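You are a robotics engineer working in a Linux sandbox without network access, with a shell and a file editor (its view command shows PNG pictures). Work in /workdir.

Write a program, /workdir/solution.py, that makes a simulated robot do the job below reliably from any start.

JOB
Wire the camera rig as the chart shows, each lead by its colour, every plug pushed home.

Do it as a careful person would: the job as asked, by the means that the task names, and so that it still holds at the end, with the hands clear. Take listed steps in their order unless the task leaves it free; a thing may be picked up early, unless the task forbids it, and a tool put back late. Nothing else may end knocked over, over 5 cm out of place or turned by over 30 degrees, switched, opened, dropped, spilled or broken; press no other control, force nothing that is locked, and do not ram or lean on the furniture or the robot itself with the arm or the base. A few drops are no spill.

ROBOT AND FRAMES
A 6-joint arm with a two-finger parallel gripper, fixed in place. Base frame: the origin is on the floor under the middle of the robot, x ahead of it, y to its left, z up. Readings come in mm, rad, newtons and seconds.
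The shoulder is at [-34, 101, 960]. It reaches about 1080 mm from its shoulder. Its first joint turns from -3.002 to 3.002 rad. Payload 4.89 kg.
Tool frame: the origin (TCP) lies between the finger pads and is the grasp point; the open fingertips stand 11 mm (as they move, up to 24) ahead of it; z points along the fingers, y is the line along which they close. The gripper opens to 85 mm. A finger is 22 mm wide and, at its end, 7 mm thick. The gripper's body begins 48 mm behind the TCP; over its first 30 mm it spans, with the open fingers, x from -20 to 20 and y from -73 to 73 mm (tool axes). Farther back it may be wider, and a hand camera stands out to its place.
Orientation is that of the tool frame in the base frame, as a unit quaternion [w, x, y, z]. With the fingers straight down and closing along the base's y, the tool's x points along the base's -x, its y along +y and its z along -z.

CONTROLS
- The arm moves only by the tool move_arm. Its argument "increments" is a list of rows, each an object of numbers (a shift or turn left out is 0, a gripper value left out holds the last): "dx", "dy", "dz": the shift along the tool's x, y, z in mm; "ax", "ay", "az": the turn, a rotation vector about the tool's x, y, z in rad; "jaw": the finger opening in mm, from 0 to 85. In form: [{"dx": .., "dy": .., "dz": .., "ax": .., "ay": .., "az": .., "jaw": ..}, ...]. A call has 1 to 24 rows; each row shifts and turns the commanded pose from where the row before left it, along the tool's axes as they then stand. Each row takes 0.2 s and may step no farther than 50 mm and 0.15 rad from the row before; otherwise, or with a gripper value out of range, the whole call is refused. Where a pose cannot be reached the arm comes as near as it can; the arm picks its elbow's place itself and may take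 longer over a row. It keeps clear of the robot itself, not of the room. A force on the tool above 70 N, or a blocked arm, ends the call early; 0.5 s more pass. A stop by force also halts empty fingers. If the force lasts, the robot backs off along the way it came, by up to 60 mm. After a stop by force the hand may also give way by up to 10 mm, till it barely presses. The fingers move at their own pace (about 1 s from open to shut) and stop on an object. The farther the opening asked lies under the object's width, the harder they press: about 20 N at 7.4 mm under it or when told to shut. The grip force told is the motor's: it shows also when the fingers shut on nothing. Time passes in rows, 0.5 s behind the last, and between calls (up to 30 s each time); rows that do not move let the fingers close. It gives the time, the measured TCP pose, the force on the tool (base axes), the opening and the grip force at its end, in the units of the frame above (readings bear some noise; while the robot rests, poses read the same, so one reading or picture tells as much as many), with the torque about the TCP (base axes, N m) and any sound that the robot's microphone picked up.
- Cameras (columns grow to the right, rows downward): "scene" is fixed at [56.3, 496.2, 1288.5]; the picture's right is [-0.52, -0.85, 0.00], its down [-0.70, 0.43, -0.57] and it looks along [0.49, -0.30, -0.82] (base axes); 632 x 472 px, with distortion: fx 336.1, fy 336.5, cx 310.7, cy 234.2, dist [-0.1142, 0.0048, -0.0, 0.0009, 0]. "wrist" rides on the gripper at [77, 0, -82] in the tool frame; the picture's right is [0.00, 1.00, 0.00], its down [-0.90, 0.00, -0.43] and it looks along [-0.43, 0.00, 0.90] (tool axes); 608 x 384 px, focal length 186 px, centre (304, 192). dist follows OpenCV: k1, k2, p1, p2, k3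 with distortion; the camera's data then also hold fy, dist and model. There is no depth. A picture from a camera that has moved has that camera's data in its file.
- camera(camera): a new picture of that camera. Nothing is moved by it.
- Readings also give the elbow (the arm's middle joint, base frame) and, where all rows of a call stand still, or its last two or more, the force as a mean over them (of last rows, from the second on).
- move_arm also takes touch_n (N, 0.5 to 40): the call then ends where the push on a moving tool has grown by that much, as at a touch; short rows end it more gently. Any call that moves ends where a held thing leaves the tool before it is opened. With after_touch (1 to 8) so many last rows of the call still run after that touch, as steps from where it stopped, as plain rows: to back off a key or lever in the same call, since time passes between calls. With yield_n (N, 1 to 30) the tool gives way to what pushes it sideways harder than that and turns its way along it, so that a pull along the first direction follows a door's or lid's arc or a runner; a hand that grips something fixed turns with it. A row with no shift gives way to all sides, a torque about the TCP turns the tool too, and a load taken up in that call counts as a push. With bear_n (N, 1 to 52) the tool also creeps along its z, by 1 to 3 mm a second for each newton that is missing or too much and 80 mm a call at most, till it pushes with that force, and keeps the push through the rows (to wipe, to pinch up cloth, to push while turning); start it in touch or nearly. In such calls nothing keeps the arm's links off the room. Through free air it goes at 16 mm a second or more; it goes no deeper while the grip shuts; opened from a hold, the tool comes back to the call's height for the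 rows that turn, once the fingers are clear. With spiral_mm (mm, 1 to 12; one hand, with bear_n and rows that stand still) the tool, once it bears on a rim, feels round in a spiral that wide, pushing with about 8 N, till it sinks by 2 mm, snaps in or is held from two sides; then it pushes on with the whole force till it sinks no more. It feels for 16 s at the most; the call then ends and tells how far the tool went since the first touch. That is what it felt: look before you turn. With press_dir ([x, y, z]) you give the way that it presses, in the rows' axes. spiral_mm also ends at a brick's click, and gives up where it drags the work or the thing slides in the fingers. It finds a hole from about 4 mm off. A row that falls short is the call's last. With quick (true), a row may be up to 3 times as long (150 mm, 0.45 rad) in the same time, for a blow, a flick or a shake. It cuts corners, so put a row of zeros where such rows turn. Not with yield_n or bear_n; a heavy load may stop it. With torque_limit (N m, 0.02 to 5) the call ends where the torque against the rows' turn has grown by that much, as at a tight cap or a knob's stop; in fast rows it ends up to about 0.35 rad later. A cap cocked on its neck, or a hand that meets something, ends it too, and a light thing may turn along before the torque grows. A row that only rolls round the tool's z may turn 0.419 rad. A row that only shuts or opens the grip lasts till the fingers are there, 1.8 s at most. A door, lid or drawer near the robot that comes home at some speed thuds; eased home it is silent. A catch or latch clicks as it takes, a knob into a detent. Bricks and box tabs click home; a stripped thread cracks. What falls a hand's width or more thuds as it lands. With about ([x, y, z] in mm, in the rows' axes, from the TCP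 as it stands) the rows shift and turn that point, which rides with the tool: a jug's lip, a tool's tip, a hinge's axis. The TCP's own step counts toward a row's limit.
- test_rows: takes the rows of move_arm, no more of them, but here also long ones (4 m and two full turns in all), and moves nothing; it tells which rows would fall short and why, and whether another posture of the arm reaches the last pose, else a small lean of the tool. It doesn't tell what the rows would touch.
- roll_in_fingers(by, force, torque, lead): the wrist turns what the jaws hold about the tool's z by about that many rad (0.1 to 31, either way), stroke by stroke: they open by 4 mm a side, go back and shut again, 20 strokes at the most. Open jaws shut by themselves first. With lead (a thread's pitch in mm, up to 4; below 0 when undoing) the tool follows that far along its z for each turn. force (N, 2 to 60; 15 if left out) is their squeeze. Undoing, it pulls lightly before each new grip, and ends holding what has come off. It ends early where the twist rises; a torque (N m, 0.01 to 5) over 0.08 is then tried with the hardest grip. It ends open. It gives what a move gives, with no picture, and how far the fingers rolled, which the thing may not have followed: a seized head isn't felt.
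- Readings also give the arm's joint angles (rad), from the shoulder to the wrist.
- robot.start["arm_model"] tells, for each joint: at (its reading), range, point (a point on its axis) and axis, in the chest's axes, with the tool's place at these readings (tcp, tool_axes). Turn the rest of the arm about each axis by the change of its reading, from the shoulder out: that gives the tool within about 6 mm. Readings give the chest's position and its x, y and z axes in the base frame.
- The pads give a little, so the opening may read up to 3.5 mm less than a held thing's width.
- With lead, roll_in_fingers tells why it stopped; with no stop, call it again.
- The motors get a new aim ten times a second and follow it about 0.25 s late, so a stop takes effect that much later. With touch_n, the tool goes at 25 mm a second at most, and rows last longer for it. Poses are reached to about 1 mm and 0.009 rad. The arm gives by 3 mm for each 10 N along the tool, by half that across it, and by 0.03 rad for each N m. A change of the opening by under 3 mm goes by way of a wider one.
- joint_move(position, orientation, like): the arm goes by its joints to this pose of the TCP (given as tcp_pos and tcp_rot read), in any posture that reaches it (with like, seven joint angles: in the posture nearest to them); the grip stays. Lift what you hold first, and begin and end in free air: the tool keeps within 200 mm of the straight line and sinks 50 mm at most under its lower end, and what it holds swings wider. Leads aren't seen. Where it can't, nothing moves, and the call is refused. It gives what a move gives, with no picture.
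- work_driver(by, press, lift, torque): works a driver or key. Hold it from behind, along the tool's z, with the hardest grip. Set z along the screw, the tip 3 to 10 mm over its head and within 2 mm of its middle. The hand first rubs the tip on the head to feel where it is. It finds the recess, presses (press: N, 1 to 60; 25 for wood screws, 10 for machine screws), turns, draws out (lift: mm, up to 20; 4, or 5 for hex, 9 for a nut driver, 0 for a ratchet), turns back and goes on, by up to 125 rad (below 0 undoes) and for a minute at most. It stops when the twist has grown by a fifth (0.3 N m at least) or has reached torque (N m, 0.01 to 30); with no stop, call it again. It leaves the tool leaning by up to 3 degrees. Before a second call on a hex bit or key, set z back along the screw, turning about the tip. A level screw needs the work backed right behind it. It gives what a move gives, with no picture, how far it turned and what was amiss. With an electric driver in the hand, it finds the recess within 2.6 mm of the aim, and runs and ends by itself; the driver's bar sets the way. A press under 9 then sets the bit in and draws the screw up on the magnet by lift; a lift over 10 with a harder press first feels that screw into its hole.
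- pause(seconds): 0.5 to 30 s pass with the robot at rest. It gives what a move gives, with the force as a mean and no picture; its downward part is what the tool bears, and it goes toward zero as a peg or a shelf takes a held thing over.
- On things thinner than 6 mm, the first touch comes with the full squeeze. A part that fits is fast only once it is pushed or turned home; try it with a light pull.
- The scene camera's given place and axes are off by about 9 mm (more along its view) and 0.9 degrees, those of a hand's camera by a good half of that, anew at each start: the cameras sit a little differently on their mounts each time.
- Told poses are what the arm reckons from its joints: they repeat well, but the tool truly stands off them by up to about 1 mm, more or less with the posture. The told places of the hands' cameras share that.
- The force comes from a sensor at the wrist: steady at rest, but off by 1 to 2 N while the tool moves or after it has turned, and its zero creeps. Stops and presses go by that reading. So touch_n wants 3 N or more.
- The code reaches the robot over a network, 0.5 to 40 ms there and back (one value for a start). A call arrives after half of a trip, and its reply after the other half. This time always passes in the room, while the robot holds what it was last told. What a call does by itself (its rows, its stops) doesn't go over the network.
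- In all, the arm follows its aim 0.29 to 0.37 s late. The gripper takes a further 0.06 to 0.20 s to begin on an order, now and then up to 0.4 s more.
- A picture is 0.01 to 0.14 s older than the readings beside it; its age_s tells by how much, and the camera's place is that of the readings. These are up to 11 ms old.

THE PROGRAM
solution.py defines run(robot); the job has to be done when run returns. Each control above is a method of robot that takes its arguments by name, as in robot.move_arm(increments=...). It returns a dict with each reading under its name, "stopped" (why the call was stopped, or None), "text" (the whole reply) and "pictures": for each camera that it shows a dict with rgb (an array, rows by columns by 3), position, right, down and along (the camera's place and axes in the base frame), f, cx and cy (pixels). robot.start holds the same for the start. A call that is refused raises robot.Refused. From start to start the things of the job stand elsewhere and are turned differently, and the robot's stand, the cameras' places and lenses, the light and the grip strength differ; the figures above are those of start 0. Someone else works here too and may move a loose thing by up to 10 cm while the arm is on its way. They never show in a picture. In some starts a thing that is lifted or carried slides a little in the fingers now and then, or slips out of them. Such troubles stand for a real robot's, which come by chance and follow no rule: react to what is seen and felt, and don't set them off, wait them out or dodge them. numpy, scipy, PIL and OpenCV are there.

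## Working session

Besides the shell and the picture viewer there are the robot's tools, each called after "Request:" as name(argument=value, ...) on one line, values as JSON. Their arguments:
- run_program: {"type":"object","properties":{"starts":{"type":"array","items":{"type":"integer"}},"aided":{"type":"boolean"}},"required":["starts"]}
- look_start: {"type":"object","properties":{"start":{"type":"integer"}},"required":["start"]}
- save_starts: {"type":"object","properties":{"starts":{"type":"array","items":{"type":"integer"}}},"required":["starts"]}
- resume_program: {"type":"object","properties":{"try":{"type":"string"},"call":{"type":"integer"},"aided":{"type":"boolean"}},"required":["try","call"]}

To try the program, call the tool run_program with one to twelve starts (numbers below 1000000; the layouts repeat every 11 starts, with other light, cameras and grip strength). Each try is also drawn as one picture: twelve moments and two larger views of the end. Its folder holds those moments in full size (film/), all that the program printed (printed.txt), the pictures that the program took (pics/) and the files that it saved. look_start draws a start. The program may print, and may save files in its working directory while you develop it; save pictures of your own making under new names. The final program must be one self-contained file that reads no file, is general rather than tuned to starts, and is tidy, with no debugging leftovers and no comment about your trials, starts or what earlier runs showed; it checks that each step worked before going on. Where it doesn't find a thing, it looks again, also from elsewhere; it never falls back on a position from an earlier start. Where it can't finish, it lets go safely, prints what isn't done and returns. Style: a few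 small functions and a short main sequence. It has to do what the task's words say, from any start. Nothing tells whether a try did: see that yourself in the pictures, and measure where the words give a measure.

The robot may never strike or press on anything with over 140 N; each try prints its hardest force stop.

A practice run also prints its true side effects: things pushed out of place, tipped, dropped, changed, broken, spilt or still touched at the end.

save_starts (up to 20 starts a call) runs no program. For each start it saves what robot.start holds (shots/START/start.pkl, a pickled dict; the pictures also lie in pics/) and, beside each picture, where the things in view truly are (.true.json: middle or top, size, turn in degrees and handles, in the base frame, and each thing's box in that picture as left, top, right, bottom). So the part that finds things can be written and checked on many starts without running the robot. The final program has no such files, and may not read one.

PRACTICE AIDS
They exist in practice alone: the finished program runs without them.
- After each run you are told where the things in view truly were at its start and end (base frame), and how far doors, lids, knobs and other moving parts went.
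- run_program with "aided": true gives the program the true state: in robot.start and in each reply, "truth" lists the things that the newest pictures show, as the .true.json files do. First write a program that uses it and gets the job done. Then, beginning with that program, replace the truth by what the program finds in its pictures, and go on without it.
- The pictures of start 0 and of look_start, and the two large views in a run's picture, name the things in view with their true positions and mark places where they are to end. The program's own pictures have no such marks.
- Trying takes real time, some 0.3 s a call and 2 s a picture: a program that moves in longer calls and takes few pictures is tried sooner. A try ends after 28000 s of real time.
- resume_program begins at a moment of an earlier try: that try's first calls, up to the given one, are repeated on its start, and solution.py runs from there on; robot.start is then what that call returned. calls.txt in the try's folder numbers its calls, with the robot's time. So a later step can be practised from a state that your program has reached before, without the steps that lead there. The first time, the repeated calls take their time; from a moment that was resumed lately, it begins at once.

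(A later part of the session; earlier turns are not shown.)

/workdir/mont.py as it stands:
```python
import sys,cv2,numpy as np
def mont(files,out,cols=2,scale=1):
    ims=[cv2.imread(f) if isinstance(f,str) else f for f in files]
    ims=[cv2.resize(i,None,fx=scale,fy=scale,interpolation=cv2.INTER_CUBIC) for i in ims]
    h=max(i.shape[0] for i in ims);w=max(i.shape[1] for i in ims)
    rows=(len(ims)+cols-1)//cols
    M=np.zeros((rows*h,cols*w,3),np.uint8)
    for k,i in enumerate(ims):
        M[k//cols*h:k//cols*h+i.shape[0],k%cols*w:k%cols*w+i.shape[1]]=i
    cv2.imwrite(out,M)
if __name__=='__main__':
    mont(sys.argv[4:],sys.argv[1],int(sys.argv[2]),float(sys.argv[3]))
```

```bash
cd /workdir; cat src/f_plan.py
```

```text
# ---------------------------------------------------------------- reach and clearance

def arm_links(pose):
    """The wrist's and the forearm's joints at a pose, or None where the arm can't take it."""
    axes = tool_axes(pose)
    wrist = pose[:3] - 242.1 * axes[:, 2]
    x, y, z = wrist - SHOULDER
    if np.hypot(x, y) < 290:
        return None
    pan = np.arctan2(y, x) - np.arcsin(134 / np.hypot(x, y))
    tip, swing, spin = Rotation.from_matrix(turn(z=pose[3] - pan) @ turn(y=pose[4])).as_euler("YXZ")
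    link = 100 * (np.cos(tip) * flat(pan) - np.sin(tip) * UP)
    out, up = (wrist - link - SHOULDER) @ flat(pan), z - link[2]
    if not 260 < np.hypot(out, up) < 800 or abs(spin) > 2.96 or abs(pose[3] - pan - spin) > 2 or abs(swing) > 1.25:
        return None
    bend = np.arccos((out ** 2 + up ** 2 - 425 ** 2 - 392 ** 2) / (2 * 425 * 392))
    lift = np.arctan2(out, up) - np.arctan2(392 * np.sin(bend), 425 + 392 * np.cos(bend))
    if not -1.0 < lift + bend - tip < 4.6:
        return None
    elbow = SHOULDER + 425 * (np.sin(lift) * flat(pan) + np.cos(lift) * UP)
    forearm = wrist - link - 127 * flat(pan + np.pi / 2)
    return np.array([wrist - link, forearm, 0.75 * forearm + 0.25 * elbow, (forearm + elbow) / 2])


def hand_balls(opening):
    """Balls (x, y, z, radius) in the tool frame that fill the hand; the first twelve are the fingers."""
    half = opening / 2
    fingers = [[x, side * (half + 3.5), z, 4] for x in (-7.5, 7.5) for side in (-1, 1) for z in (20, 5, -10)]
    links = [[0, side * y, z, r] for side in (-1, 1)
             for y, z, r in ((half + 14, -26, 16), (half / 2 + 34, -48, 17), (46, -72, 22))]
    body = [[0, 0, -64, 24], [0, 0, -100, 40], [0, 0, -140, 42], [0, 0, -190, 46], [0, 0, -242, 64]]
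    fittings = [[86, 0, -92, 28], [55, 0, -112, 22], [-41, 0, -93, 18], [-41, 13, -111, 14], [-41, -13, -111, 14]]
    return np.array(fingers + links + body + fittings, float)


def clearance(scene, pose, opening, cables=0.0):
    """The least gap between the robot and the fixed things; below zero where the pose won't do.

    Plugs in their sockets count as fixed, with `cables` mm of their cables, which arch towards the other row.
    """
    links, balls = arm_links(pose), hand_balls(opening)
    places, radii = balls[:, :3] @ tool_axes(pose).T + pose[:3], balls[:, 3]
    if links is not None:
        places, radii = np.vstack([places, links]), np.concatenate([radii, [64, 60, 48, 48]])
    posts = [[SOCKETS[k] - [8 + cables * (k > 5), 8, 0], SOCKETS[k] + [8 + cables * (k < 6), 8, 38 + cables]]
             for k in scene.plugged]
    gaps = np.minimum(scene.rig_distance(places, np.array([*RIG_BOXES, *posts])),
                      np.minimum(scene.chart_distance(places), scene.front + TABLE_DEPTH - places[:, 0]) - 10)
    gaps[12:] = np.minimum(gaps[12:], places[12:, 2] - scene.table)
    return min((gaps - radii).min(), -1 if links is None else np.inf)


def with_yaws(pose):
    """The same pose with each winding of the wrist."""
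    return [np.array([*pose[:3], wrap(pose[3]) + k * 2 * np.pi, pose[4]]) for k in (0, -1, 1)]


def best_winding(scene, pose, opening, cables=0.0):
    """The pose, wound so that the wrist can take it, and its clearance."""
    return max(((p, clearance(scene, p, opening, cables)) for p in with_yaws(pose)), key=lambda pair: pair[1])


def raised(pose, by):
    return np.asarray(pose, float) + [0, 0, by, 0, 0]


def moved(pose, by, heading):
    return pose + [*by * flat(heading), 0, 0]


def least_gap(scene, way, opening):
    return min(clearance(scene, pose, opening, 35) for pose in between(way, 35))


def route(scene, start, goal, opening, height):
    """Poses that lead up from the start, across at least that high over the table, and down to the goal."""
    ways = []
    for extra in (0, 50, 110):
        z = max(start[2], goal[2], scene.table + height) + extra
        first, last = raised(start, z - start[2]), raised(goal, z - goal[2])
        upright = [np.array([*first[:4], 0]), np.array([*last[:4], 0])]
        nearer = [p - [70, 0, 0, 0, 0] for p in upright]
        front = [np.array([min(p[0], scene.origin[0] + 40), *p[1:]]) for p in upright]
        home = np.array([scene.origin[0], (first[1] + last[1]) / 2, z, (first[3] + last[3]) / 2, 0])
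        ways += [[first, *via, last] for via in ([], upright[:1], upright[1:], upright, nearer, [home], front)]
    enough = min(10, *(clearance(scene, pose, opening, 35) for pose in ways[0])) - 0.5
    gaps = []
    for way in ways:
        gaps.append(least_gap(scene, way, opening))
        if gaps[-1] > max(enough, 0):
            break
    return [*ways[np.argmax(gaps)], goal]


def travel(arm, scene, goal, opening, height):
    """Take the empty hand to a pose, over the rig's cables where it has to cross them."""
    goal = best_winding(scene, np.array(goal, float), opening)[0]
    if scene.rig_distance(np.linspace(arm.place, goal[:3], 20) * [1, 1, 0] + scene.table * UP).min() < 40:
        height = max(height, 185)
    arm.move(*route(scene, arm.pose, goal, opening, height), jaw=opening, rest=1)


def carry(arm, scene, lift, *poses, **options):
    """Lift what is held, and go through the poses: straight, or else round what is in the way."""
    way = [raised(arm.pose, lift)]
    for pose in poses:
        way += [pose] if least_gap(scene, [way[-1], pose], AJAR) > 0 else route(scene, way[-1], pose, AJAR, 0)
    arm.move(*way, **options)


class Hold:
    """How a plug sits in the fingers."""

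    def __init__(self, plug, place, axes, view=None):
        self.colour, self.seen, self.view = plug.colour, plug, view
        self.on_edge = self.home = None
        self.measure(plug, place, axes)

    def measure(self, plug, place, axes):
        self.place, pin = axes.T @ (plug.place - place) * [1, 0, 1], axes.T @ plug.axes[:, 0] * [1, 0, 1]
        self.reversed = pin[0] < 0
        self.lean = np.arctan2(pin[2], abs(pin[0])) * (-1 if self.reversed else 1)
        self.tip = self.place + (13 + PIN_LENGTH[plug.colour]) * pin / np.linalg.norm(pin)

    def lying(self, place, heading):
        """The tool pose at which the plug lies level there."""
        pose = np.array([0, 0, 0, heading + (0 if self.reversed else np.pi), self.lean])
        pose[:3] = place - tool_axes(pose) @ self.place
        return pose

    def upright(self, tip, yaw):
        """The tool pose at which the plug points down with its tip there."""
        pose = np.array([0, 0, 0, yaw, self.lean - np.pi / 2])
        pose[:3] = tip - tool_axes(pose) @ self.tip
        return pose


def finger_drop(lean):
    """How far the fingers reach below the tool's origin."""
    return FINGER_REACH * np.cos(lean) + FINGER_HALF * np.sin(abs(lean))


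def grip_pose(plug, lean, reverse=False, under=4.5):
    """The tool pose with the finger ends behind the body's front and that far under its middle."""
    angle = lean + plug.dip
    ahead = 9 - FINGER_REACH * np.sin(angle) - FINGER_HALF * np.cos(angle) if lean else -1.0
    place = plug.place + ahead * flat(plug.heading)
    place[2] += finger_drop(lean) - under
    return np.array([*place, plug.heading + (0 if reverse else np.pi), lean])


def entry_yaw(scene, hold, socket, on_edge, wish=0.0):
    """The best yaw of the hand for pushing the held plug into a socket, and the clearance there."""
    turns = np.arange(-6, 7) * np.pi / 8
    if hold.colour in BLADED:
        turns = np.array([-np.pi / 2, np.pi / 2] if on_edge else [0.0])
    home = scene.sockets[socket] - (PIN_LENGTH[hold.colour] - 4) * UP

    def gaps(yaw):
        return [clearance(scene, hold.upright(home, yaw), AJAR, cables) for cables in (0, 35)]

    def merit(yaw):
        hard, soft = gaps(yaw)
        return 5 * min(hard, 5) + min(soft, 5) - 4 * abs(yaw - wish)

    yaw = max(scene.yaw + turns, key=merit)
    return yaw, gaps(yaw)[0]


def tilt_for(scene, plug):
    """A lean of the hand at which it can grip the plug and also push it into its next socket, or None."""
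    socket = scene.empty_sockets(plug.colour)[0]
    for lean in (1.05, 0.92, 0.8):
        pose, gap = best_winding(scene, grip_pose(plug, lean), AJAR, 25)
        if gap > 6 and clearance(scene, raised(pose, 70), AJAR) > 0:
            hold = Hold(plug, pose[:3], tool_axes(pose))
            if all(entry_yaw(scene, hold, socket, on_edge)[1] > 1 for on_edge in {True, plug.colour not in BLADED}):
                return lean
    return None


def table_spots(scene):
    xs, ys = np.arange(40.0, 350, 12), np.arange(-500.0, 501, 12)
    return np.array([[scene.front + x, scene.middle + y, scene.table + 7] for x in xs for y in ys])


def resting_places(scene, leads, plug):
    """The plug as it could be laid on free parts of the table, the best first; headings count on from its own."""
    space, spots = leads.space(plug.colour, plug), table_spots(scene)
    spots = spots[space(spots) > 10]
    choices = []
    for change in np.arange(-9, 10) * 0.3:
        way = flat(plug.heading + change)
        merit = np.min([space(spots + 12 * way) + 4, space(spots - 5 * way), space(spots - 25 * way) + 4,
                        np.full(len(spots), 30)], 0)
        merit -= 0.05 * np.linalg.norm(spots - plug.place, axis=1) + 4 * abs(change)
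        merit += 0.2 * np.minimum(scene.edge_distance(spots), 80)
        for socket in scene.filled_sockets(plug.colour):
            tail = spots - 45 * way - scene.sockets[socket]
            length = np.linalg.norm(tail[:, :2], axis=1)
            merit -= excess(length, 255) + 20 * excess(-0.2, tail @ way / length)
        for earlier in scene.rests[plug.colour]:
            merit -= 0.3 * excess(50, np.linalg.norm(spots - earlier, axis=1))
        choices += [(merit[k], spots[k], change) for k in np.argsort(-merit)[:150]]
    choices.sort(key=lambda choice: -choice[0])
    return (Plug(plug.colour, [*place, plug.heading + change, 0, 0]) for _, place, change in choices)


def plan_shift(scene, leads, plug):
    """How to take a plug from above and where to lay it: reversed or not, the plug laid, the yaw and the lean."""
    for reverse in (False, True):
        pose, gap = best_winding(scene, grip_pose(plug, 0, reverse), AJAR, 20)
        for laid in resting_places(scene, leads, plug) if gap > 1 else ():
            change = laid.state[3] - plug.heading
            above = np.array([*laid.place + 20 * UP, pose[3] + change, 0])
            if (abs(change) > 0.8 or not reverse) and clearance(scene, above, AJAR, 35) > 8:
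                lean = tilt_for(scene, laid)
                leaning = (np.array([*grip_pose(laid, tilt)[:3], above[3], tilt]) for tilt in np.linspace(0, lean or 0, 5))
                if lean and (reverse or all(clearance(scene, tilted, AJAR, 25) > 6 for tilted in leaning)):
                    return reverse, laid, above[3], lean
    return None


def hemmed_in(scene, plug, ahead=0):
    """Whether the fixed things leave the hand no room to come down on a plug, or that far ahead of it."""
    poses = (moved(grip_pose(plug, 0, reverse), ahead, plug.heading) for reverse in (False, True))
    return bool(max(best_winding(scene, pose, AJAR)[1] for pose in poses) < 1)


def way_in(scene, views, plug):
    """How far ahead of a plug the fingers have room to come down, to slide along it from there."""
    def cost(ahead):
        high, low = (crowding(scene, views, plug, (ahead - 12, ahead + 11), heights) for heights in ((1, 5), (-5,)))
        return high + (0.5 * low + 0.0015 * abs(ahead) + hemmed_in(scene, plug, ahead)) * (ahead != 0)

    return min(range(-40, 41, 8), key=cost)


def landing_place(scene, leads, colour):
    """Where a lead's second plug can lie while the first goes into its device: a merit and the place."""
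    spots = table_spots(scene)
    local, away = scene.local(spots), spots - scene.sockets[scene.wiring[colour][0]]
    merit = np.minimum(leads.space(colour)(spots), 50)
    merit -= excess(np.abs(np.linalg.norm(away[:, :2], axis=1) - 285), 25) + excess(290, np.abs(local[:, 1]))
    merit -= excess(120, scene.chart_distance(spots + 70 * UP)) + excess(np.hypot(spots[:, 0], spots[:, 1]), 900)
    merit -= 0.15 * np.abs(local[:, 0] - 60) + 0.01 * excess(110, scene.edge_distance(spots)) ** 2
    for earlier in scene.landings[colour]:
        merit -= 0.4 * excess(100, np.linalg.norm(spots - earlier, axis=1))
    return merit.max(), spots[merit.argmax()]


def aloft(scene, place, height, yaw, lean):
    """A pose that high over the table and within reach, for a cable to hang down over a place."""
    outward = np.arctan2(place[1], place[0])
    for nearer in (*sorted(range(-100, 200, 20), key=abs), 0):
        for part in (0, 0.3, 0.6, 1):
            turned = yaw + part * (outward - yaw)
            pose = np.array([*place + (scene.table + height - place[2]) * UP, turned, lean])
            pose[:3] -= nearer * flat(outward) + 52 * flat(turned) * bool(lean)
            if arm_links(pose) is not None:
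                return pose
    return pose


def cable_places(scene, leads, colour):
    """Places where a lead's cable could be taken from above, with its heading there, the best first."""
    view = leads.views[len(leads.views) // 2]
    seen = {}
    for other in HUES:
        points, boxes = scene.surface(view, np.argwhere(colour_maps(scene, view)[other] > 0.6)[:, ::-1].astype(float), 3)
        on_rig = (boxes >= 0) & ((other != "blue") | (boxes < 3)) & scene.before_chart(view, points)
        seen[other] = np.vstack([leads.points[other], points[on_rig]])
    own, others = seen.pop(colour), np.vstack(list(seen.values()))
    plugs = np.vstack([SHOULDER, *(thick_places(scene, view, colour) for view in leads.views)])
    choices = []
    for place in own[::max(1, len(own) // 250)]:
        near = own[np.linalg.norm(own - place, axis=1) < 13]
        spread, axes = np.linalg.eigh(np.cov(near[:, :2].T, ddof=0))
        if spread[0] < 16 and spread[1] > 30:
            place, heading = near.mean(0), np.arctan2(axes[1, 1], axes[0, 1])
            mine, theirs = (np.abs((points - place) @ turn(z=heading)) for points in (own, others))
            taken = np.sum((mine[:, 0] < 15) & (np.abs(mine[:, 1] - 14) < 8)) + np.sum((theirs[:, :2] < [15, 22]).all(1))
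            from_plug = np.linalg.norm(plugs - place, axis=1).min()
            cost = taken + 3 * max(spread[0] - 5, 0) + 0.1 * (place[2] - scene.table)
            choices.append((cost + 0.05 * min(abs(from_plug - 55), 120) + 3 * max(30 - from_plug, 0), place, heading))
    return [(place, heading) for _, place, heading in sorted(choices, key=lambda choice: choice[0])]


def free_stretch(scene, leads, colour):
    """The near and the far end of a free stretch of the table, with room for a lead's slack beyond them."""
    spots, space = table_spots(scene), leads.space(colour)
    ways = np.array([flat(angle) for angle in np.arange(-3, 4) * np.pi / 9])
    lines = (spots[:, None, None] + np.array([-100, 0, 90, 180, 280])[:, None] * ways[:, None]).reshape(-1, 5, 3)
    lines = lines[(scene.edge_distance(lines) > [70, 145, 145, 130, 70]).all(1)]
    free = space(lines)
    merit = np.minimum(free, 70) @ [0.5, 1, 1, 0.5, 0.3] + free.min(1)
    merit -= excess(np.linalg.norm(lines[:, 3, :2], axis=1), 930) + 3 * excess(30, scene.rig_distance(lines)).sum(1)
    return lines[merit.argmax(), [1, 3]]
```

```bash
cd /workdir; cat src/e_plugs.py
```

```text
# ---------------------------------------------------------------- seeing plugs

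BODY_CORNERS = np.array([[x * (13 - a), y * (7 - b), z * (7 - c)] for x in (-1, 1) for y in (-1, 1)
                         for z in (-1, 1) for a, b, c in 0.9 * (1 - np.eye(3))])


class Plug:
    """A plug as seen: the middle of its body, its heading, how far the pin dips, its roll."""

    def __init__(self, colour, state):
        self.colour, self.state = colour, np.array(state, float)
        self.misfit, self.others = 0.0, ()
        self.place, self.heading = self.state[:3], wrap(self.state[3])
        self.dip, self.roll = self.state[4], wrap(4 * self.state[5]) / 4
        self.axes = turn(z=self.heading) @ turn(y=self.dip) @ turn(x=self.roll)

    def points(self, local):
        return np.asarray(local, float) @ self.axes.T + self.place

    def __repr__(self):  # DEV
        return "%s %s m%.3f" % (self.colour, np.r_[self.place, np.degrees([self.heading, self.dip, self.roll])].round(1), self.misfit)  # DEV


def colour_maps(scene, view):
    """For each colour, how much of each pixel it covers (0 to 1)."""
    if not hasattr(view, "covers"):
        rgb = view.rgb * scene.gain
        hue, chroma, saturation = hue_maps(rgb)
        grid = np.stack(np.meshgrid(*(np.arange(0.0, n, 2) for n in hue.shape[::-1])), -1)
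        housing = np.isin(scene.surface(view, grid)[1], (3, 4)).astype(np.uint8)
        housing = cv2.dilate(cv2.resize(housing, hue.shape[::-1]), np.ones((5, 5))) > 0
        soft_hue, _, soft_saturation = hue_maps(cv2.GaussianBlur(rgb, (0, 0), 1.0))
        brightness = cv2.GaussianBlur(rgb.max(2), (0, 0), 0.7)
        view.covers, view.dark, faint = {}, brightness < 42, np.clip(0.42 * brightness, 5, 16)
        for colour in HUES:
            match = hue_match(hue, colour) & (chroma > 0.4 * faint)
            if colour == "blue":
                match &= ~housing | (soft_hue + 30 * soft_saturation > 232.5)
            amount = cv2.GaussianBlur(np.where(match, chroma, 0), (0, 0), 0.5)
            strong = amount * (saturation > (0.45 if colour in ("red", "orange", "yellow") else 0.24))
            level = cv2.dilate(strong, cv2.getStructuringElement(cv2.MORPH_ELLIPSE, (5, 5)))
            view.covers[colour] = np.clip(amount / np.maximum(level, faint), 0, 1) * (level > 0.8 * faint)
    return view.covers


def hull_depth(corners, pixels):
    """How far, in pixels, each pixel lies inside the convex hull of the corners."""
    hull = corners[cv2.convexHull(corners.astype(np.float32), returnPoints=False)[:, 0]]
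    sides = np.roll(hull, -1, 0) - hull
    inward = np.column_stack([-sides[:, 1], sides[:, 0]]) / (np.linalg.norm(sides, axis=1, keepdims=True) + 1e-9)
    return (pixels @ inward.T - (hull * inward).sum(1)).min(1)


def rod_depth(view, ends, radii, pixels):
    """The same for a round, tapering rod."""
    a, b = view.pixels(ends)
    part = np.clip((pixels - a) @ (b - a) / ((b - a) @ (b - a) + 1e-9), 0, 1)
    radius = (radii[0] + part * (radii[1] - radii[0])) * view.f / ((ends[0] - view.place) @ view.axes[:, 2])
    return radius - np.linalg.norm(pixels - a - part[:, None] * (b - a), axis=1)


class Patch:
    """The pixels round a plug in one picture."""

    def __init__(self, scene, view, colour, place, radius=32):
        covers = colour_maps(scene, view)
        self.view, self.scale = view, view.f / max((place - view.place) @ view.axes[:, 2], 40)
        u, v = view.pixels(place)
        reach = radius * self.scale * np.hypot(1, np.linalg.norm([u, v] - view.middle) / view.f)
        rows, columns = np.indices(view.dark.shape)
        hidden = view.dark | (sum(covers[c] for c in HUES if c != colour) > 0.4)
        use = (np.hypot(columns - u, rows - v) < reach) & (~hidden | (covers[colour] > 0.5))
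        self.pixels = np.column_stack([columns[use], rows[use]]).astype(float)
        self.cover = np.clip(covers[colour][use] * 1.25 - 0.125, 0, 1)

    def misses(self, plugs, blur):
        """The plugs' outline, softened by `blur` mm, against the colour seen."""
        view, soft, depths, pins = self.view, max(0.35, blur * self.scale), [], []
        for plug in plugs:
            depths += [hull_depth(view.pixels(plug.points(BODY_CORNERS)), self.pixels),
                       rod_depth(view, plug.points([[-13, 0, 0], [-22, 0, 0]]), (3.8, 2.7), self.pixels)]
            pin = rod_depth(view, plug.points([[15, 0, 0], [22, 0, 0]]), (PIN_SPAN[plug.colour],) * 2, self.pixels)
            pins.append(np.clip(pin + 0.5, 0, 1) * ((view.place - plug.points([13, 0, 0])) @ plug.axes[:, 0] > 0))
        misses = 0.5 + 0.5 * np.tanh(np.max(depths, 0) / soft / 2) - self.cover
        return misses * (1 - np.max(pins, 0) * (misses > 0)) / self.scale


def rough_misfit(patches, plugs):
    return sum(np.sum(patch.misses(plugs, 1.0) ** 2) for patch in patches)


def fit_plug(patches, guess, slack, others=()):
    """Fit a plug to the patches, beside any others of its colour.

    `slack` is how far it may be off: ahead, aside, up, heading, dip, roll.
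    """
    free = np.flatnonzero(slack)
    slack = np.asarray(slack, float)[free]

    def plug_at(x):
        change = np.zeros(6)
        change[free] = x * slack
        change[:3] = turn(z=guess.heading) @ change[:3]
        return Plug(guess.colour, guess.state + change)

    def misses(x, blur):
        return np.concatenate([patch.misses([plug_at(x), *others], blur) for patch in patches] + [x])

    x = np.zeros(len(free))
    for blur in (1.5, 0.2):
        x = least_squares(lambda y: misses(y - 1, blur), x + 1, diff_step=0.004, max_nfev=14, ftol=1e-3).x - 1
    plug = plug_at(x)
    plug.misfit, plug.others = np.sum(misses(x, blur) ** 2) / len(patches) / 400, others
    return plug


def fit_pair(scene, patches, blob):
    """Both plugs of a lead, lying side by side where a single one was fitted; the rear one first."""
    def lying(heading, ahead, aside):
        return Plug(blob.colour, [*(blob.place + turn(z=heading) @ [ahead, aside, 0])[:2], scene.table + 7, heading, 0, 0])

    def refined(a, b):
        for slack in ([6, 4, 0, 0.4, 0, 0],) * 4 + ([3, 3, 2, 0.2, 0.1, 0.3],) * 2:
            a, b = b, fit_plug(patches, a, slack, [b])
        return a, b

    pairs = [(lying(heading, ahead, 7.5), lying(heading, -ahead, -7.5))
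             for heading in np.arange(16) * np.pi / 8 for ahead in (-6, 0, 6)]
    pairs += [(lying(blob.heading, 0, 0), lying(blob.heading, ahead, aside))
              for ahead in range(-30, 31, 10) for aside in (-26, -18, 18, 26)]
    pairs.sort(key=lambda pair: rough_misfit(patches, pair))
    pair = min((refined(*pair) for pair in pairs[:2]), key=lambda pair: pair[1].misfit)
    return sorted(pair, key=lambda plug: plug.place @ flat(pair[0].heading))


def filled(scene, view, plug):
    """The share of a plug's body that shows its colour, not counting a cable across it."""
    pixels = view.pixels(plug.points([[x, y, 0] for x in (-9, -4.5, 0, 4.5, 9) for y in (-4, 0, 4)]))
    shown = {colour: sample(cover, pixels) > 0.5 for colour, cover in colour_maps(scene, view).items()}
    own = shown.pop(plug.colour)
    return own.sum() / max(np.sum(own | ~np.any(list(shown.values()), 0)), 11)


def back_to_front(scene, view, plug):
    """Whether the cable's colour shows where the plug's pin is taken to be."""
    pixels = view.pixels(plug.points([[x, y, 0] for x in (19, 21, 23) for y in (-1, 0, 1)]))
    return sample(colour_maps(scene, view)[plug.colour], pixels).mean() > 0.25


def standing(scene, colour, socket, proud=0.0):
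    return Plug(colour, [*scene.sockets[socket] + (13 + proud) * UP, scene.yaw, np.pi / 2, 0])


def thick_places(scene, view, colour):
    """Where a colour shows on the table in a patch as thick as a plug, the thickest first."""
    mask = (colour_maps(scene, view)[colour] > 0.5).astype(np.uint8)
    thickness = cv2.GaussianBlur(cv2.distanceTransform(mask, cv2.DIST_L2, 5), (0, 0), 1.0)
    peaks = np.argwhere((thickness == cv2.dilate(thickness, np.ones((5, 5)))) & (thickness > 1.4))
    peaks = peaks[np.argsort(-thickness[tuple(peaks.T)])]
    pixels = peaks[:, ::-1].astype(float)
    places, boxes = scene.surface(view, pixels, 7.0)
    radii = thickness[tuple(peaks.T)] * ((places - view.place) @ view.axes[:, 2]) / view.f
    good = (radii > 4.2) & (radii < 18) & (boxes < 1) & (scene.edge_distance(places) > -5)
    for socket in scene.filled_sockets(colour):
        good &= rod_depth(view, scene.sockets[socket] + [0 * UP, 35 * UP], (10, 10), pixels) < 0
    return places[good & scene.before_chart(view, places)]


def spot_plugs(scene, views, colour):
    """The loose plugs of a colour in pictures from above, taken as lying flat."""
    sights = [(view, place) for view in views for place in thick_places(scene, view, colour)]
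    plugs = []
    for view, place in sorted(sights, key=lambda s: (s[1] - s[0].place) @ s[0].axes[:, 2] // 40
                              + np.linalg.norm(s[1] - s[0].place) // 40):
        if any(np.linalg.norm(place - plug.place) < 13 for plug in plugs):
            continue
        patches = [Patch(scene, view, colour, place)]
        turned = [Plug(colour, [*place, heading, 0, 0]) for heading in np.arange(12) * np.pi / 6]
        turned.sort(key=lambda plug: rough_misfit(patches, [plug]))
        fits = [fit_plug(patches, plug, [6, 6, 0, 0.5, 0, 0]) for plug in turned[:3]]
        plug = min(fits, key=lambda plug: plug.misfit)
        if filled(scene, view, plug) > 0.6 and all(np.linalg.norm(plug.place - p.place) > 11 for p in plugs):
            plugs.append(plug)
    return plugs


def lead_masks(scene, view):
    """For each colour, the pixels of the table that differ from its plain top by that hue."""
    grid = np.stack(np.meshgrid(*(np.arange(0.0, n, 2) for n in view.rgb.shape[1::-1])), -1)
    points, boxes = scene.surface(view, grid, 3.0)
    table = (boxes < 0) & (scene.edge_distance(points) > 10) & (np.abs(points - view.place)[..., 1] < 290)
    table[table] = scene.before_chart(view, points[table], 16)
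    table = (cv2.resize(table.astype(np.uint8), view.rgb.shape[1::-1]) > 0) & (view.rgb.max(2) > 35)
    rgb = view.rgb / np.median(view.rgb[table], 0) * 160 if table.any() else view.rgb
    hue, chroma, _ = hue_maps(cv2.GaussianBlur(rgb, (0, 0), 0.6))
    strong = table & (chroma > np.maximum(13, 0.5 * cv2.dilate(chroma, np.ones((5, 5)))))
    masks = {}
    for colour in HUES:
        _, labels, stats, _ = cv2.connectedComponentsWithStats((strong & hue_match(hue, colour)).astype(np.uint8))
        masks[colour] = ((labels > 0) & (stats[labels, cv2.CC_STAT_AREA] > 14)).astype(np.uint8)
    return masks


def cuts(view, masks):
    """For each colour, how many times the other leads cut across it in a picture."""
    def tone(mask, blur):
        weight = cv2.GaussianBlur(mask.astype(np.float32), (0, 0), blur)[..., None]
        return cv2.GaussianBlur(rgb * mask[..., None], (0, 0), blur) / (weight + 1e-6)

    rgb = cv2.GaussianBlur(view.rgb, (0, 0), 0.5)
    rgb -= 0.5 * rgb.mean(2, keepdims=True)
    near = [cv2.dilate(mask, np.ones((7, 7))) > 0 for mask in masks.values()]
    gaps = [np.where(zone, np.linalg.norm(rgb - tone(mask, 5), axis=2), 1e3) for zone, mask in zip(near, masks.values())]
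    nearest = np.argmin([1.25 * np.linalg.norm(rgb - tone(sum(near) == 0, 8), axis=2), *gaps], 0)
    counts = {}
    for k, colour in enumerate(masks, 1):
        _, pieces, stats, _ = cv2.connectedComponentsWithStats(np.uint8(nearest == k))
        own = (pieces > 0) & (stats[pieces, cv2.CC_STAT_AREA] > 12)
        bridges = cv2.dilate(np.uint8(nearest > 0), np.ones((3, 3))) & cv2.dilate(np.uint8(own), np.ones((13, 13)))
        counts[colour] = len(set(pieces[own])) - len(set(cv2.connectedComponents(bridges)[1][own]))
    return counts


class Leads:
    """The leads as seen from above: points on each, its loose plugs, and how often other leads lie across it."""

    def __init__(self, scene, views):
        self.scene, self.views = scene, views
        self.points, self.plugs, self.covered = {}, {}, {}
        masks = [lead_masks(scene, view) for view in views]
        counts = [cuts(view, mask) for view, mask in zip(views, masks)]
        for colour in HUES:
            self.points[colour] = np.vstack([view.on_level(np.argwhere(mask[colour])[:, ::-1], scene.table + 3)
                                             for view, mask in zip(views, masks)])
            self.plugs[colour] = spot_plugs(scene, views, colour) if scene.empty_sockets(colour) else []
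            fullest = np.argsort([mask[colour].sum() for mask in masks])[-2:]
            self.covered[colour] = min(counts[k][colour] for k in fullest)

    def space(self, colour, plug=None):
        """A function that tells the free space at places, once that lead, or only that plug of it, is gone."""
        def staying(points, other):
            points = np.reshape(points, (-1, 3))
            if other == colour and plug:
                x, y, _ = ((points - plug.place) @ turn(z=plug.heading)).T
                return points[(np.abs(x + 25) > 55) | (np.abs(y) > 13 + np.clip(-0.3 * (x + 20), 0, None)), :2]
            return points[:0 if other == colour else None, :2]

        outline = [[x, y, 0] for x in (-12, 0, 12) for y in (-7, 7)] + [[25, 0, 0]]
        cables = cKDTree(np.vstack([SHOULDER[:2], *(staying(self.points[c], c) for c in HUES)]))
        plugs = cKDTree(np.vstack([SHOULDER[:2], *(staying([p.points(outline) for p in self.plugs[c]], c) for c in HUES)]))
        scene = self.scene
        return lambda places: np.min([cables.query(places[..., :2])[0], 0.7 * plugs.query(places[..., :2])[0] - 5,
                                      scene.edge_distance(places) - 10, scene.rig_distance(places) - 15,
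                                      scene.chart_distance(places) - 15], 0)


def crowding(scene, views, plug, along, heights):
    """How much of the room for the fingers beside a plug is taken, at those heights from its middle."""
    spots = np.array([[x, side * y, z] for x in np.arange(*along, 1.5) for side in (-1, 1)
                      for y in np.arange(11.5, 20, 1.5) for z in heights])
    spots = plug.place + spots @ turn(z=plug.heading).T
    taken = [np.min([sample(colour_maps(scene, view)[colour], view.pixels(spots)) for view in views], 0)
             for colour in HUES]
    for other in plug.others:
        x, y, _ = ((spots - other.place) @ other.axes).T
        taken.append((x > 0) & (x < 15 + PIN_LENGTH[other.colour]) & (np.abs(y) < PIN_SPAN[other.colour] + 2))
    return np.mean(np.max(taken, 0) > 0.6)


def blade_on_edge(hold, views):
    """Whether the held plug's blade stands across the line of the jaws, by where its edges show."""
    def edges(view, y):
        spots = [[x, side * (y + out), 0] for x in (16, 17.5, 19, 20.5) for side in (-1, 1) for out in (-1.1, 1.1)]
        shades = np.log(sample(view.rgb.mean(2), hold.view.pixels(hold.seen.points(spots))) + 12).reshape(4, 2, 2)
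        return np.abs(np.diff(shades, axis=2).mean(0)).min()

    print("   blade", *("%.2f/%.2f" % (edges(view, 2.3), edges(view, 6.1)) for view in views))  # DEV
    return sum(edges(view, 2.3) - edges(view, 6.1) for view in views) > 0
```

```bash
cd /workdir; cat lg.py cl.py rec.py fin.py t24.py; python lg.py 025_start58 | cut -c1-260 | head -40
```

```text
# one line per step
import re,sys
for d in sys.argv[1:]:
    a=None
    if ':' in d: d,a=d.split(':',1)
    t=open(f'runs/{d}/log.txt').read(); print('==',d)
    out=[]
    for st in re.split(r'\n(?=\[\d+\])',t)[1:]:
        L=st.split('\n'); o=re.match(r'\[(\d+)\]',L[0]).group(1)+' n%d'%len(eval(L[0][L[0].index('s [')+2:]))
        for l in L[1:]:
            l=l.strip()
            if m:=re.match(r'seen (\w+) \[(.*?)\] m\S+ (\S+)',l): o+=' %s(%s)%s'%(m[1][:2],','.join('%.0f'%float(x) for x in m[2].split()),'' if float(m[3])>.9 else 'f'+m[3])
            elif m:=re.match(r'crowd (\S+) (\S+)',l): o+=('' if m[1]==m[2]=='0.00' else f' c{m[1]}/{m[2]}')
            elif m:=re.match(r'lean (\S+)',l): o+=' L'+m[1] if m[1][0] in '01' else ''
            elif m:=re.match(r'again \[(.*?)\] (\S+)',l):
                v=[float(x) for x in m[1].split()]
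                if max(map(abs,v))>2 or float(m[2])<.8: o+=' a(%.0f,%.0f)%s'%(v[0],v[1],'' if float(m[2])>.8 else 'f'+m[2])
            elif m:=re.match(r'in (\d+) yaw (\S+) (\S+) depth (\S+) sank (\S+)',l): o+=f' in{m[1]}y{float(m[2]):.1f}'+(f'OK{m[4]}' if m[3]=='snap' else f'FAIL d{m[4]} s{m[5]}')
            elif l.startswith('square'): o+=' sq?' if 'False' in l else ''
            elif l.startswith('top'): o=re.sub('( T){1,2}$','',o)+' t'+l[4:]
            elif 'STOP' in l and 'as much as was asked' in l: o+=' T'
            elif 'SHORT' in l: o+=' SHORT'
            elif m:=re.match(r'shift \((\w+), \[(\S+), (\S+)\], (\S+), (\S+)\)',l): o+=' >%s%.0f,%.0f,%s,L%s'%('R' if m[1]=='True' else '',float(m[2]),float(m[3]),m[4],m[5])
            elif re.match(r'([a-z]-?\d+ ?)*$',l) or l.startswith(('land','blade')): pass
            else: o+=' |'+re.sub(r'\s+',' ',l)[:70]
        out.append(o)
    print('\n'.join(eval('out[%s]'%a) if a else out))
# calls with pose, force and the truth of one colour's plugs
import sys,numpy as np
from rec import load
from scipy.spatial.transform import Rotation as R
d,a,b,col=sys.argv[1],int(sys.argv[2]),int(sys.argv[3]),sys.argv[4]
log=load(d)
for i in range(a,min(b+1,len(log))):
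    n,k,r=log[i]
    if 'tcp_rot' not in r: r=dict(last,truth=r.get('truth'),stopped=None) if i>a else None
    if r is None: continue
    last=r
    w,x,y,z=r['tcp_rot']; A=R.from_quat([x,y,z,w]).as_matrix(); yaw=np.arctan2(-A[0,1],A[1,1]); lean=np.arctan2(-A[:,2]@[np.cos(yaw),np.sin(yaw),0],-A[2,2])
    T=[(tuple(int(v) for v in t['centre']),int(t.get('yaw',0)),t.get('tilt')) for t in r.get('truth') or [] if t['name']==col+' plug' and (len(sys.argv)<6 or np.hypot(t['centre'][0]-r['tcp_pos'][0],t['centre'][1]-r['tcp_pos'][1])<float(sys.argv[5]))]
    print(i,n[:3],len(k.get('increments',[])),np.round(r['tcp_pos']).astype(int),'%.2f %.2f'%(yaw,lean),'w%.1f'%r['width'],np.round(r['force']).astype(int),'T' if r.get('stopped') else '',*T)
import pickle,numpy as np,cv2,sys
from mont import mont
import glob
class Lazy(dict):
    def __missing__(s,k):
        if k!='rgb': raise KeyError(k)
        return cv2.imread(s['file'])[...,::-1]
def load(d):
    log=pickle.load(open(f'runs/{d}/rec.pkl','rb'))
    for cam in ('wrist','scene'):
        P=[r['pictures'] for n,k,r in log if n=='camera' and cam in r['pictures']]
        F=sorted(glob.glob(f'runs/{d}/pics/*_{cam}.png'),key=lambda f:int(f.split('/')[-1].split('_')[0]))
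        for p,f in zip(P[::-1],F[::-1]): p[cam]=Lazy(p[cam],file=f)
    return log
def pics(log,cam='wrist'): return [(i,r['pictures'][cam]) for i,(n,k,r) in enumerate(log) if n=='camera' and cam in r['pictures']]
def bgr(p,tag=''):
    im=np.ascontiguousarray(p['rgb'][...,::-1]).copy(); cv2.putText(im,str(tag),(3,14),0,.55,(0,255,255)); return im
if __name__=='__main__':
    log=load(sys.argv[1]); a,b=int(sys.argv[2]),int(sys.argv[3]); 
    ims=[bgr(p,i) for i,(n,k,r) in enumerate(log) if a<=i<=b and n=='camera' for p in r['pictures'].values()]
    mont(ims,'v/a.png',int(sys.argv[4]) if len(sys.argv)>4 else 3,float(sys.argv[5]) if len(sys.argv)>5 else 1)
from rec import *
ims=[]
for d in sys.argv[1:]:
    try: log=load(d)
    except Exception: continue
    T={}
    for i,(n,k,r) in enumerate(log[-11:]):
        for x in r.get('truth') or []:
            if 'plug' in x['name']: T[(x['name'][:2],x['centre'][2]>808)]=(x.get('tilt'),x['foot_top_z'][0])
    print(d,len(T),' '.join('%s%s:%s/%d'%(k[0],'D' if k[1] else 'H',*v) for k,v in sorted(T.items())))
    p=pics(log)[-3][1]; im=(255*(p['rgb'][30:260,140:470,::-1]/255.)**.8).astype(np.uint8); im=cv2.resize(im,None,fx=1.5,fy=1.5,interpolation=cv2.INTER_CUBIC); cv2.putText(im,d,(3,14),0,.55,(0,255,255)); ims.append(im)
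mont(ims,'v/a.png',4,1)
# rectified hover pictures before each push
from replay import *
import os
ims=[]
for d in sys.argv[1:]:
    log,P,steps,mount,scene=setup(d); n0=0; seen=set()
    for j in P:
        fi=[i for i in range(j+1,min(j+8,len(log))) if 'spiral_mm' in log[i][1]]
        if not fi or any(log[i][0]=='camera' for i in range(j+1,fi[0])): continue
        r=log[fi[0]][2]; w,x,y,z=r['tcp_rot']; A=Rotation.from_quat([x,y,z,w]).as_matrix()
        k=np.argmin(np.linalg.norm((scene.sockets-(np.array(r['tcp_pos'])+25*A[:,2]))[:,:2],axis=1))
        if k in seen: continue
        seen.add(k)
        v=views_of(log,[j],mount)[0]
        g=scene.room(SOCKETS[k]+np.stack(np.broadcast_arrays(np.arange(36,-36,-.5)[:,None],np.arange(36,-36,-.5)[None],2.),-1))
        im=cv2.remap(v.rgb*scene.gain,v.pixels(g).astype(np.float32),None,cv2.INTER_CUBIC)
        im=(255*(np.clip(im[...,::-1],0,255)/255)**.7).astype(np.uint8).copy()
        cv2.putText(im,'%s %d s%d%s'%(d[-2:],j,k,'' if r.get('heard')=='snap' else ' X'),(3,14),0,.45,(0,255,255)); ims.append(im)
    while len(ims)%12: ims.append(np.zeros_like(ims[0]))
mont(ims,'v/a.png',12,1)
== 025_start58
38 n0 re(605,-128,747,-154,0,-1) >703,-275,-154,L0.92 T t1.1/1.1 in9y-2.0OK10.2
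84 n1 re(775,-226,747,-95,1,5) >859,-239,-78,L0.8 a(2,-2) sq? t1.6/1.5 in5y0.0OK9.9
128 n2 pu(764,486,747,146,1,-6) >751,469,129,L0.92 a(7,1) t0.7/0.7 in8y-0.4OK14.6
181 n3 pu(819,358,748,114,7,-5) c0.00/0.03 >859,385,96,L0.8 T a(2,1) sq? t1.2/1.0 in3y0.0OK14.2
225 n4 ye(645,-374,748,-174,0,0) L0.92 t0.2/0.3 in7y0.0OK14.4
266 n5 ye(767,417,747,119,0,-5) L0.92 sq? t0.9/0.9 in2y0.0OK14.5
303 n6 bl(616,-221,747,-169,0,-0) L1.05 t0.8/1.0 in6y-1.6OK9.6
345 n7 bl(787,427,747,103,1,-5) L0.8 t1.0/1.1 in0y0.0OK10.3
382 n8 gr(604,217,747,-176,0,-3) >643,445,167,L0.8 T a(4,1) sq? t0.3/0.1 in10y1.6OK9.4
431 n9 gr(810,-204,746,-88,3,8) >763,-215,-89,L0.8 T a(-7,-0) sq? t1.8/1.8 in1y-1.6OK10.0
481 n10 |pair 1.30 -> 0.32 or(712,409,748,-153,-2,-2) c0.30/0.24 >643,349,-153,L0.8 |slide -40 a(6,-0) a(4,0) t-0.4/-0.2 in11y0.4FAIL d8.1 s3.9 t-1.1/-1.0 in11y0.4OK13.6 |not standing purple 3
547 n10 or(780,-291,747,-115,0,2) L0.8 t0.9/0.9 in4y0.0OK14.8
584 n11 |start over purple |[587] HEARD pop |[588] HEARD pop t-0.3/-0.2 in8y0.4OK14.8
617 n11 pu(720,366,747,84,0,-6) >727,373,84,L0.8 T sq? t1.2/1.3 in3y0.0FAIL d12.3 s11.7 sq? t-1.4/-1.5 |[660] HEARD pop T |sweep stopped in3y0.0FAIL d12.9 s5.2 sq? t-2.2/-2.0 in3y0.0FAIL d11.1 s3.7 sq? t-1.5/-1.2 T |sweep stopped in3y0.0FAIL d11.7 s10.9 |not s
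720 n10 pu(778,-169,750,-55,13,2) >787,-179,-38,L0.8 T a(-10,0) a(-4,-1) sq? t0.1/0.4 in3y0.0FAIL d7.7 s7.3 sq? t-1.0/-0.8 T |sweep stopped in3y0.0FAIL d8.7 s6.8 sq? t-1.6/-1.4 in3y0.0FAIL d10.3 s3.9 sq? t-2.9/-2.9 in3y0.0FAIL d10.5 s9.0 T
829 n10 pu(728,-179,754,-81,27,16) >715,-155,-167,L0.8 T a(3,0) sq? t-2.1/-1.8 in3y0.0FAIL d5.2 s4.6 sq? t-1.8/-1.7 in3y0.0FAIL d10.2 s5.9 sq? t-2.9/-2.8 in3y0.0FAIL d14.9 s7.4 sq? t-2.9/-3.1 in3y0.0FAIL d15.4 s10.7 |mishap the plug isn't in the fingers |not s
934 n9 gr(818,-226,748,129,0,1) >715,-179,146,L0.8 T a(3,0) sq? t0.7/0.5 in1y-1.6OK10.3
979 n10 |start over yellow |[982] HEARD pop |[983] HEARD pop t-0.1/-0.1 in7y2.0OK14.6
1012 n10 ye(664,348,747,99,0,-6) >643,361,99,L0.8 T a(2,1) t1.0/0.9 in2y0.0OK14.8
1056 n11 |start over purple |[1059] HEARD pop sq? t1.0/0.3 in8y-1.2OK15.7
1089 n11 |start over purple |[1092] HEARD pop t-0.3/-0.2 in8y0.4OK15.5
1122 n11 |start over purple |[1125] HEARD pop t-0.4/-0.4 in8y0.4OK15.6
1156 n11 pu(837,-189,747,-99,3,8) >607,-59,-82,L1.05 T T |not standing red 9 |not standing red 5 |not standing blue 0 |not standing green 10 |not standing orange 11 |not standing green 1 |not standing yellow 2 |not standing purple 8
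1184 n3 bl(701,278,726,-37,-82,17)f0.00
1199 n3 or(624,113,720,-88,-11,-16)f0.00
1214 n3 or(615,62,758,-105,15,-19)f0.00
1230 n3 |start over orange |mishap the plug isn't in the fingers
1246 n3 or(631,0,737,-66,8,-16)f0.00
1262 n3 |start over blue |[1265] HEARD pop |[1267] HEARD pop sq? t0.4/0.5 in6y-1.6FAIL d2.3 s1.8 sq? t0.2/0.1 T |sweep stopped in6y0.0FAIL d0.3 s-0.0 sq? t0.6/0.5 in6y-1.6FAIL d2.3 s1.5 sq? t0.3/0.5 T |sweep stopped in6y0.0FAIL d0.1 s0.3 T |not standing yellow
1343 n1 |start over orange |mishap the plug isn't in the fingers |not standing orange 4
1359 n0 |[1362] STOP stopped in row 8: the force on the tool passed its limit a |mishap stopped in row 8: the force on the tool passed its limit at
1376 n0 re(607,52,758,72,-1,-24)f0.00
1392 n0 re(588,-7,701,-138,77,12)f0.00
1409 n0 |start over red
1424 n0 |start over red |[1424] STOP stopped in row 11: the force on the tool passed its limit  |mishap stopped in row 11: the force on the tool passed its limit at
1438 n0 bl(677,395,748,141,1,0) L1.05 sq? t0.9/1.1 T |sweep stopped in6y1.6FAIL d0.4 s0.3 sq? t1.1/0.9 T |sweep stopped in6y0.0FAIL d0.0 s-0.0 sq? t0.7/0.9 T |sweep stopped in6y1.6FAIL d0.2 s0.2 sq? t1.1/1.1 T |sweep stopped in6y0.0FAIL d0.1 s-0.0
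1524 n0 pu(614,-70,748,-113,4,-2) >643,-203,-113,L0.8 T |[1543] HEARD pop sq? t-6.6/-6.0 in8y2.0FAIL d59.3 s44.1
1582 n0 pu(811,384,750,-26,1,-22) >823,349,-26,L1.05 T a(7,-1) sq? t-6.3/2.0 T |sweep stopped in8y-2.0FAIL d17.9 s13.1 |[1623] STOP stopped in row 9: the force on the tool passed its limit a |mishap stopped in row 9: the force on the tool passed its limit at
1637 n0 pu(713,457,750,-39,0,-29) >691,493,-39,L1.05 T a(8,-1) sq? t-5.6/0.6 T |sweep stopped in8y2.0FAIL d47.5 s39.8 T
```

```bash
cd /workdir; python cl.py 025_start58 505 548 purple | cut -c1-200; python rec.py 025_start58 505 546 3 1
```

```text
505 mov 24 [ 798 -124  970] -0.16 -0.71 w14.0 [-6  0 -1]  ((828, 101, 816), -26, 0)
506 mov 13 [809 -74 884] 0.39 -0.77 w14.0 [-6 -2 -1]  ((828, 101, 816), -26, 0)
507 cam 0 [809 -74 884] 0.39 -0.77 w14.0 [-6 -2 -1]  ((828, 101, 816), -26, 0)
508 mov 2 [822 -74 863] 0.39 -0.77 w14.0 [-6 -2 -1]  ((828, 101, 816), -26, 0)
509 mov 6 [822 -74 851] 0.39 -0.78 w14.0 [0 0 0] T ((828, 101, 816), -26, 0)
510 mov 2 [808 -60 862] 0.39 -0.77 w14.0 [ 0  0 -1]  ((828, 101, 816), -26, 0)
511 mov 6 [808 -60 851] 0.39 -0.77 w14.0 [-2  0  1] T ((828, 101, 816), -26, 0)
512 mov 4 [809 -74 855] 0.39 -0.77 w14.0 [-1  0  0]  ((828, 101, 816), -26, 0)
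513 mov 24 [818 -93 852] 0.39 -0.77 w14.0 [0 0 0]  ((828, 101, 816), -26, 0)
514 mov 11 [808 -75 853] 0.39 -0.77 w14.0 [0 1 0]  ((828, 101, 816), -26, 0)
515 cam 0 [808 -75 853] 0.39 -0.77 w14.0 [0 1 0]  ((828, 101, 816), -26, 0)
516 mov 3 [807 -76 843] 0.37 -0.81 w14.0 [1 0 4] T ((828, 101, 816), -26, 0)
517 mov 1 [808 -76 842] 0.37 -0.81 w17.6 [0 0 0]  ((828, 101, 816), -26, 0)
518 mov 1 [808 -76 843] 0.37 -0.82 w17.6 [0 0 0]  ((828, 101, 816), -26, 0)
519 mov 1 [808 -76 843] 0.37 -0.82 w14.4 [0 0 0]  ((828, 101, 816), -26, 0)
520 mov 4 [808 -76 862] 0.37 -0.82 w14.4 [0 0 0]  ((828, 101, 816), -26, 0)
521 mov 5 [807 -76 912] 0.37 -0.82 w14.4 [0 0 0]  ((828, 101, 816), -26, 0)
522 mov 4 [808 -74 883] 0.40 -0.82 w14.4 [0 0 0]  ((828, 101, 816), -26, 0)
523 cam 0 [808 -74 883] 0.40 -0.82 w14.4 [0 0 0]  ((828, 101, 816), -26, 0)
524 mov 2 [821 -74 861] 0.40 -0.82 w14.4 [0 0 0]  ((828, 101, 816), -26, 0)
525 mov 6 [820 -75 850] 0.40 -0.82 w14.4 [0 0 0] T ((829, 101, 816), -26, 0)
526 mov 2 [806 -61 862] 0.40 -0.82 w14.4 [0 0 0]  ((829, 101, 816), -26, 0)
527 mov 6 [806 -60 850] 0.40 -0.82 w14.4 [-1  0  1] T ((829, 101, 816), -26, 0)
528 mov 4 [806 -75 853] 0.40 -0.82 w14.4 [-1  1 -1]  ((829, 101, 816), -26, 0)
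529 mov 24 [764 -75 851] 0.40 -0.82 w14.4 [0 0 0]  ((829, 101, 816), -26, 0)
530 mov 24 [821 -48 851] 0.40 -0.82 w14.0 [ 0 -1  0]  ((829, 101, 816), -27, 0)
531 mov 4 [807 -74 850] 0.40 -0.82 w14.0 [0 1 0]  ((829, 101, 816), -27, 0)
532 cam 0 [807 -74 850] 0.40 -0.82 w14.0 [0 1 0]  ((829, 101, 816), -27, 0)
533 mov 3 [807 -75 836] 0.43 -0.88 w14.0 [-1 -1 -2] T ((829, 101, 816), -27, 0)
534 mov 1 [807 -75 836] 0.43 -0.89 w22.8 [0 0 0]  ((829, 101, 816), -27, 0)
535 mov 5 [788 -82 907] 0.42 -0.89 w22.8 [0 0 0]  ((829, 101, 816), -27, 0)
536 mov 13 [ 772 -224  970] 0.00 0.14 w22.8 [3 3 1]  ((829, 101, 816), -27, 0)
537 mov 2 [ 773 -224  970] 0.00 0.14 w84.8 [3 4 1]  ((829, 101, 816), -27, 0)
538 cam 0 [ 773 -224  970] 0.00 0.14 w84.8 [3 4 1]  ((829, 101, 816), -27, 0) ((699, 52, 799), -87, 2)
539 mov 5 [ 772 -224  970] -0.00 -0.35 w84.8 [1 2 1]  ((829, 101, 816), -27, 0) ((699, 52, 799), -87, 2)
540 cam 0 [ 772 -224  970] -0.00 -0.35 w84.8 [1 2 1]  ((829, 101, 816), -27, 0) ((699, 52, 799), -87, 2)
541 mov 8 [772  77 970] -0.01 -0.01 w84.8 [2 3 1]  ((829, 101, 816), -27, 0) ((699, 52, 799), -87, 2)
542 cam 0 [772  77 970] -0.01 -0.01 w84.8 [2 3 1]  ((829, 101, 816), -27, 0) ((699, 52, 799), -87, 2)
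543 mov 8 [773 376 970] 0.00 -0.36 w84.8 [1 2 1]  ((829, 101, 816), -27, 0) ((699, 52, 799), -87, 2)
544 cam 0 [773 376 970] 0.00 -0.36 w84.8 [1 2 1]  ((829, 101, 816), -27, 0)
545 mov 5 [772 376 971] 0.00 0.14 w84.8 [2 3 1]  ((829, 101, 816), -27, 0)
546 cam 0 [772 376 971] 0.00 0.14 w84.8 [2 3 1]  ((829, 101, 816), -27, 0) ((699, 52, 799), -87, 2)
547 mov 21 [ 857 -270  803] 1.15 -0.00 w23.2 [ 3 -1  0]  ((829, 101, 816), -27, 0) ((699, 52, 799), -87, 2)
548 cam 0 [ 857 -270  803] 1.15 -0.00 w23.2 [ 3 -1  0]  ((829, 101, 816), -27, 0)
```

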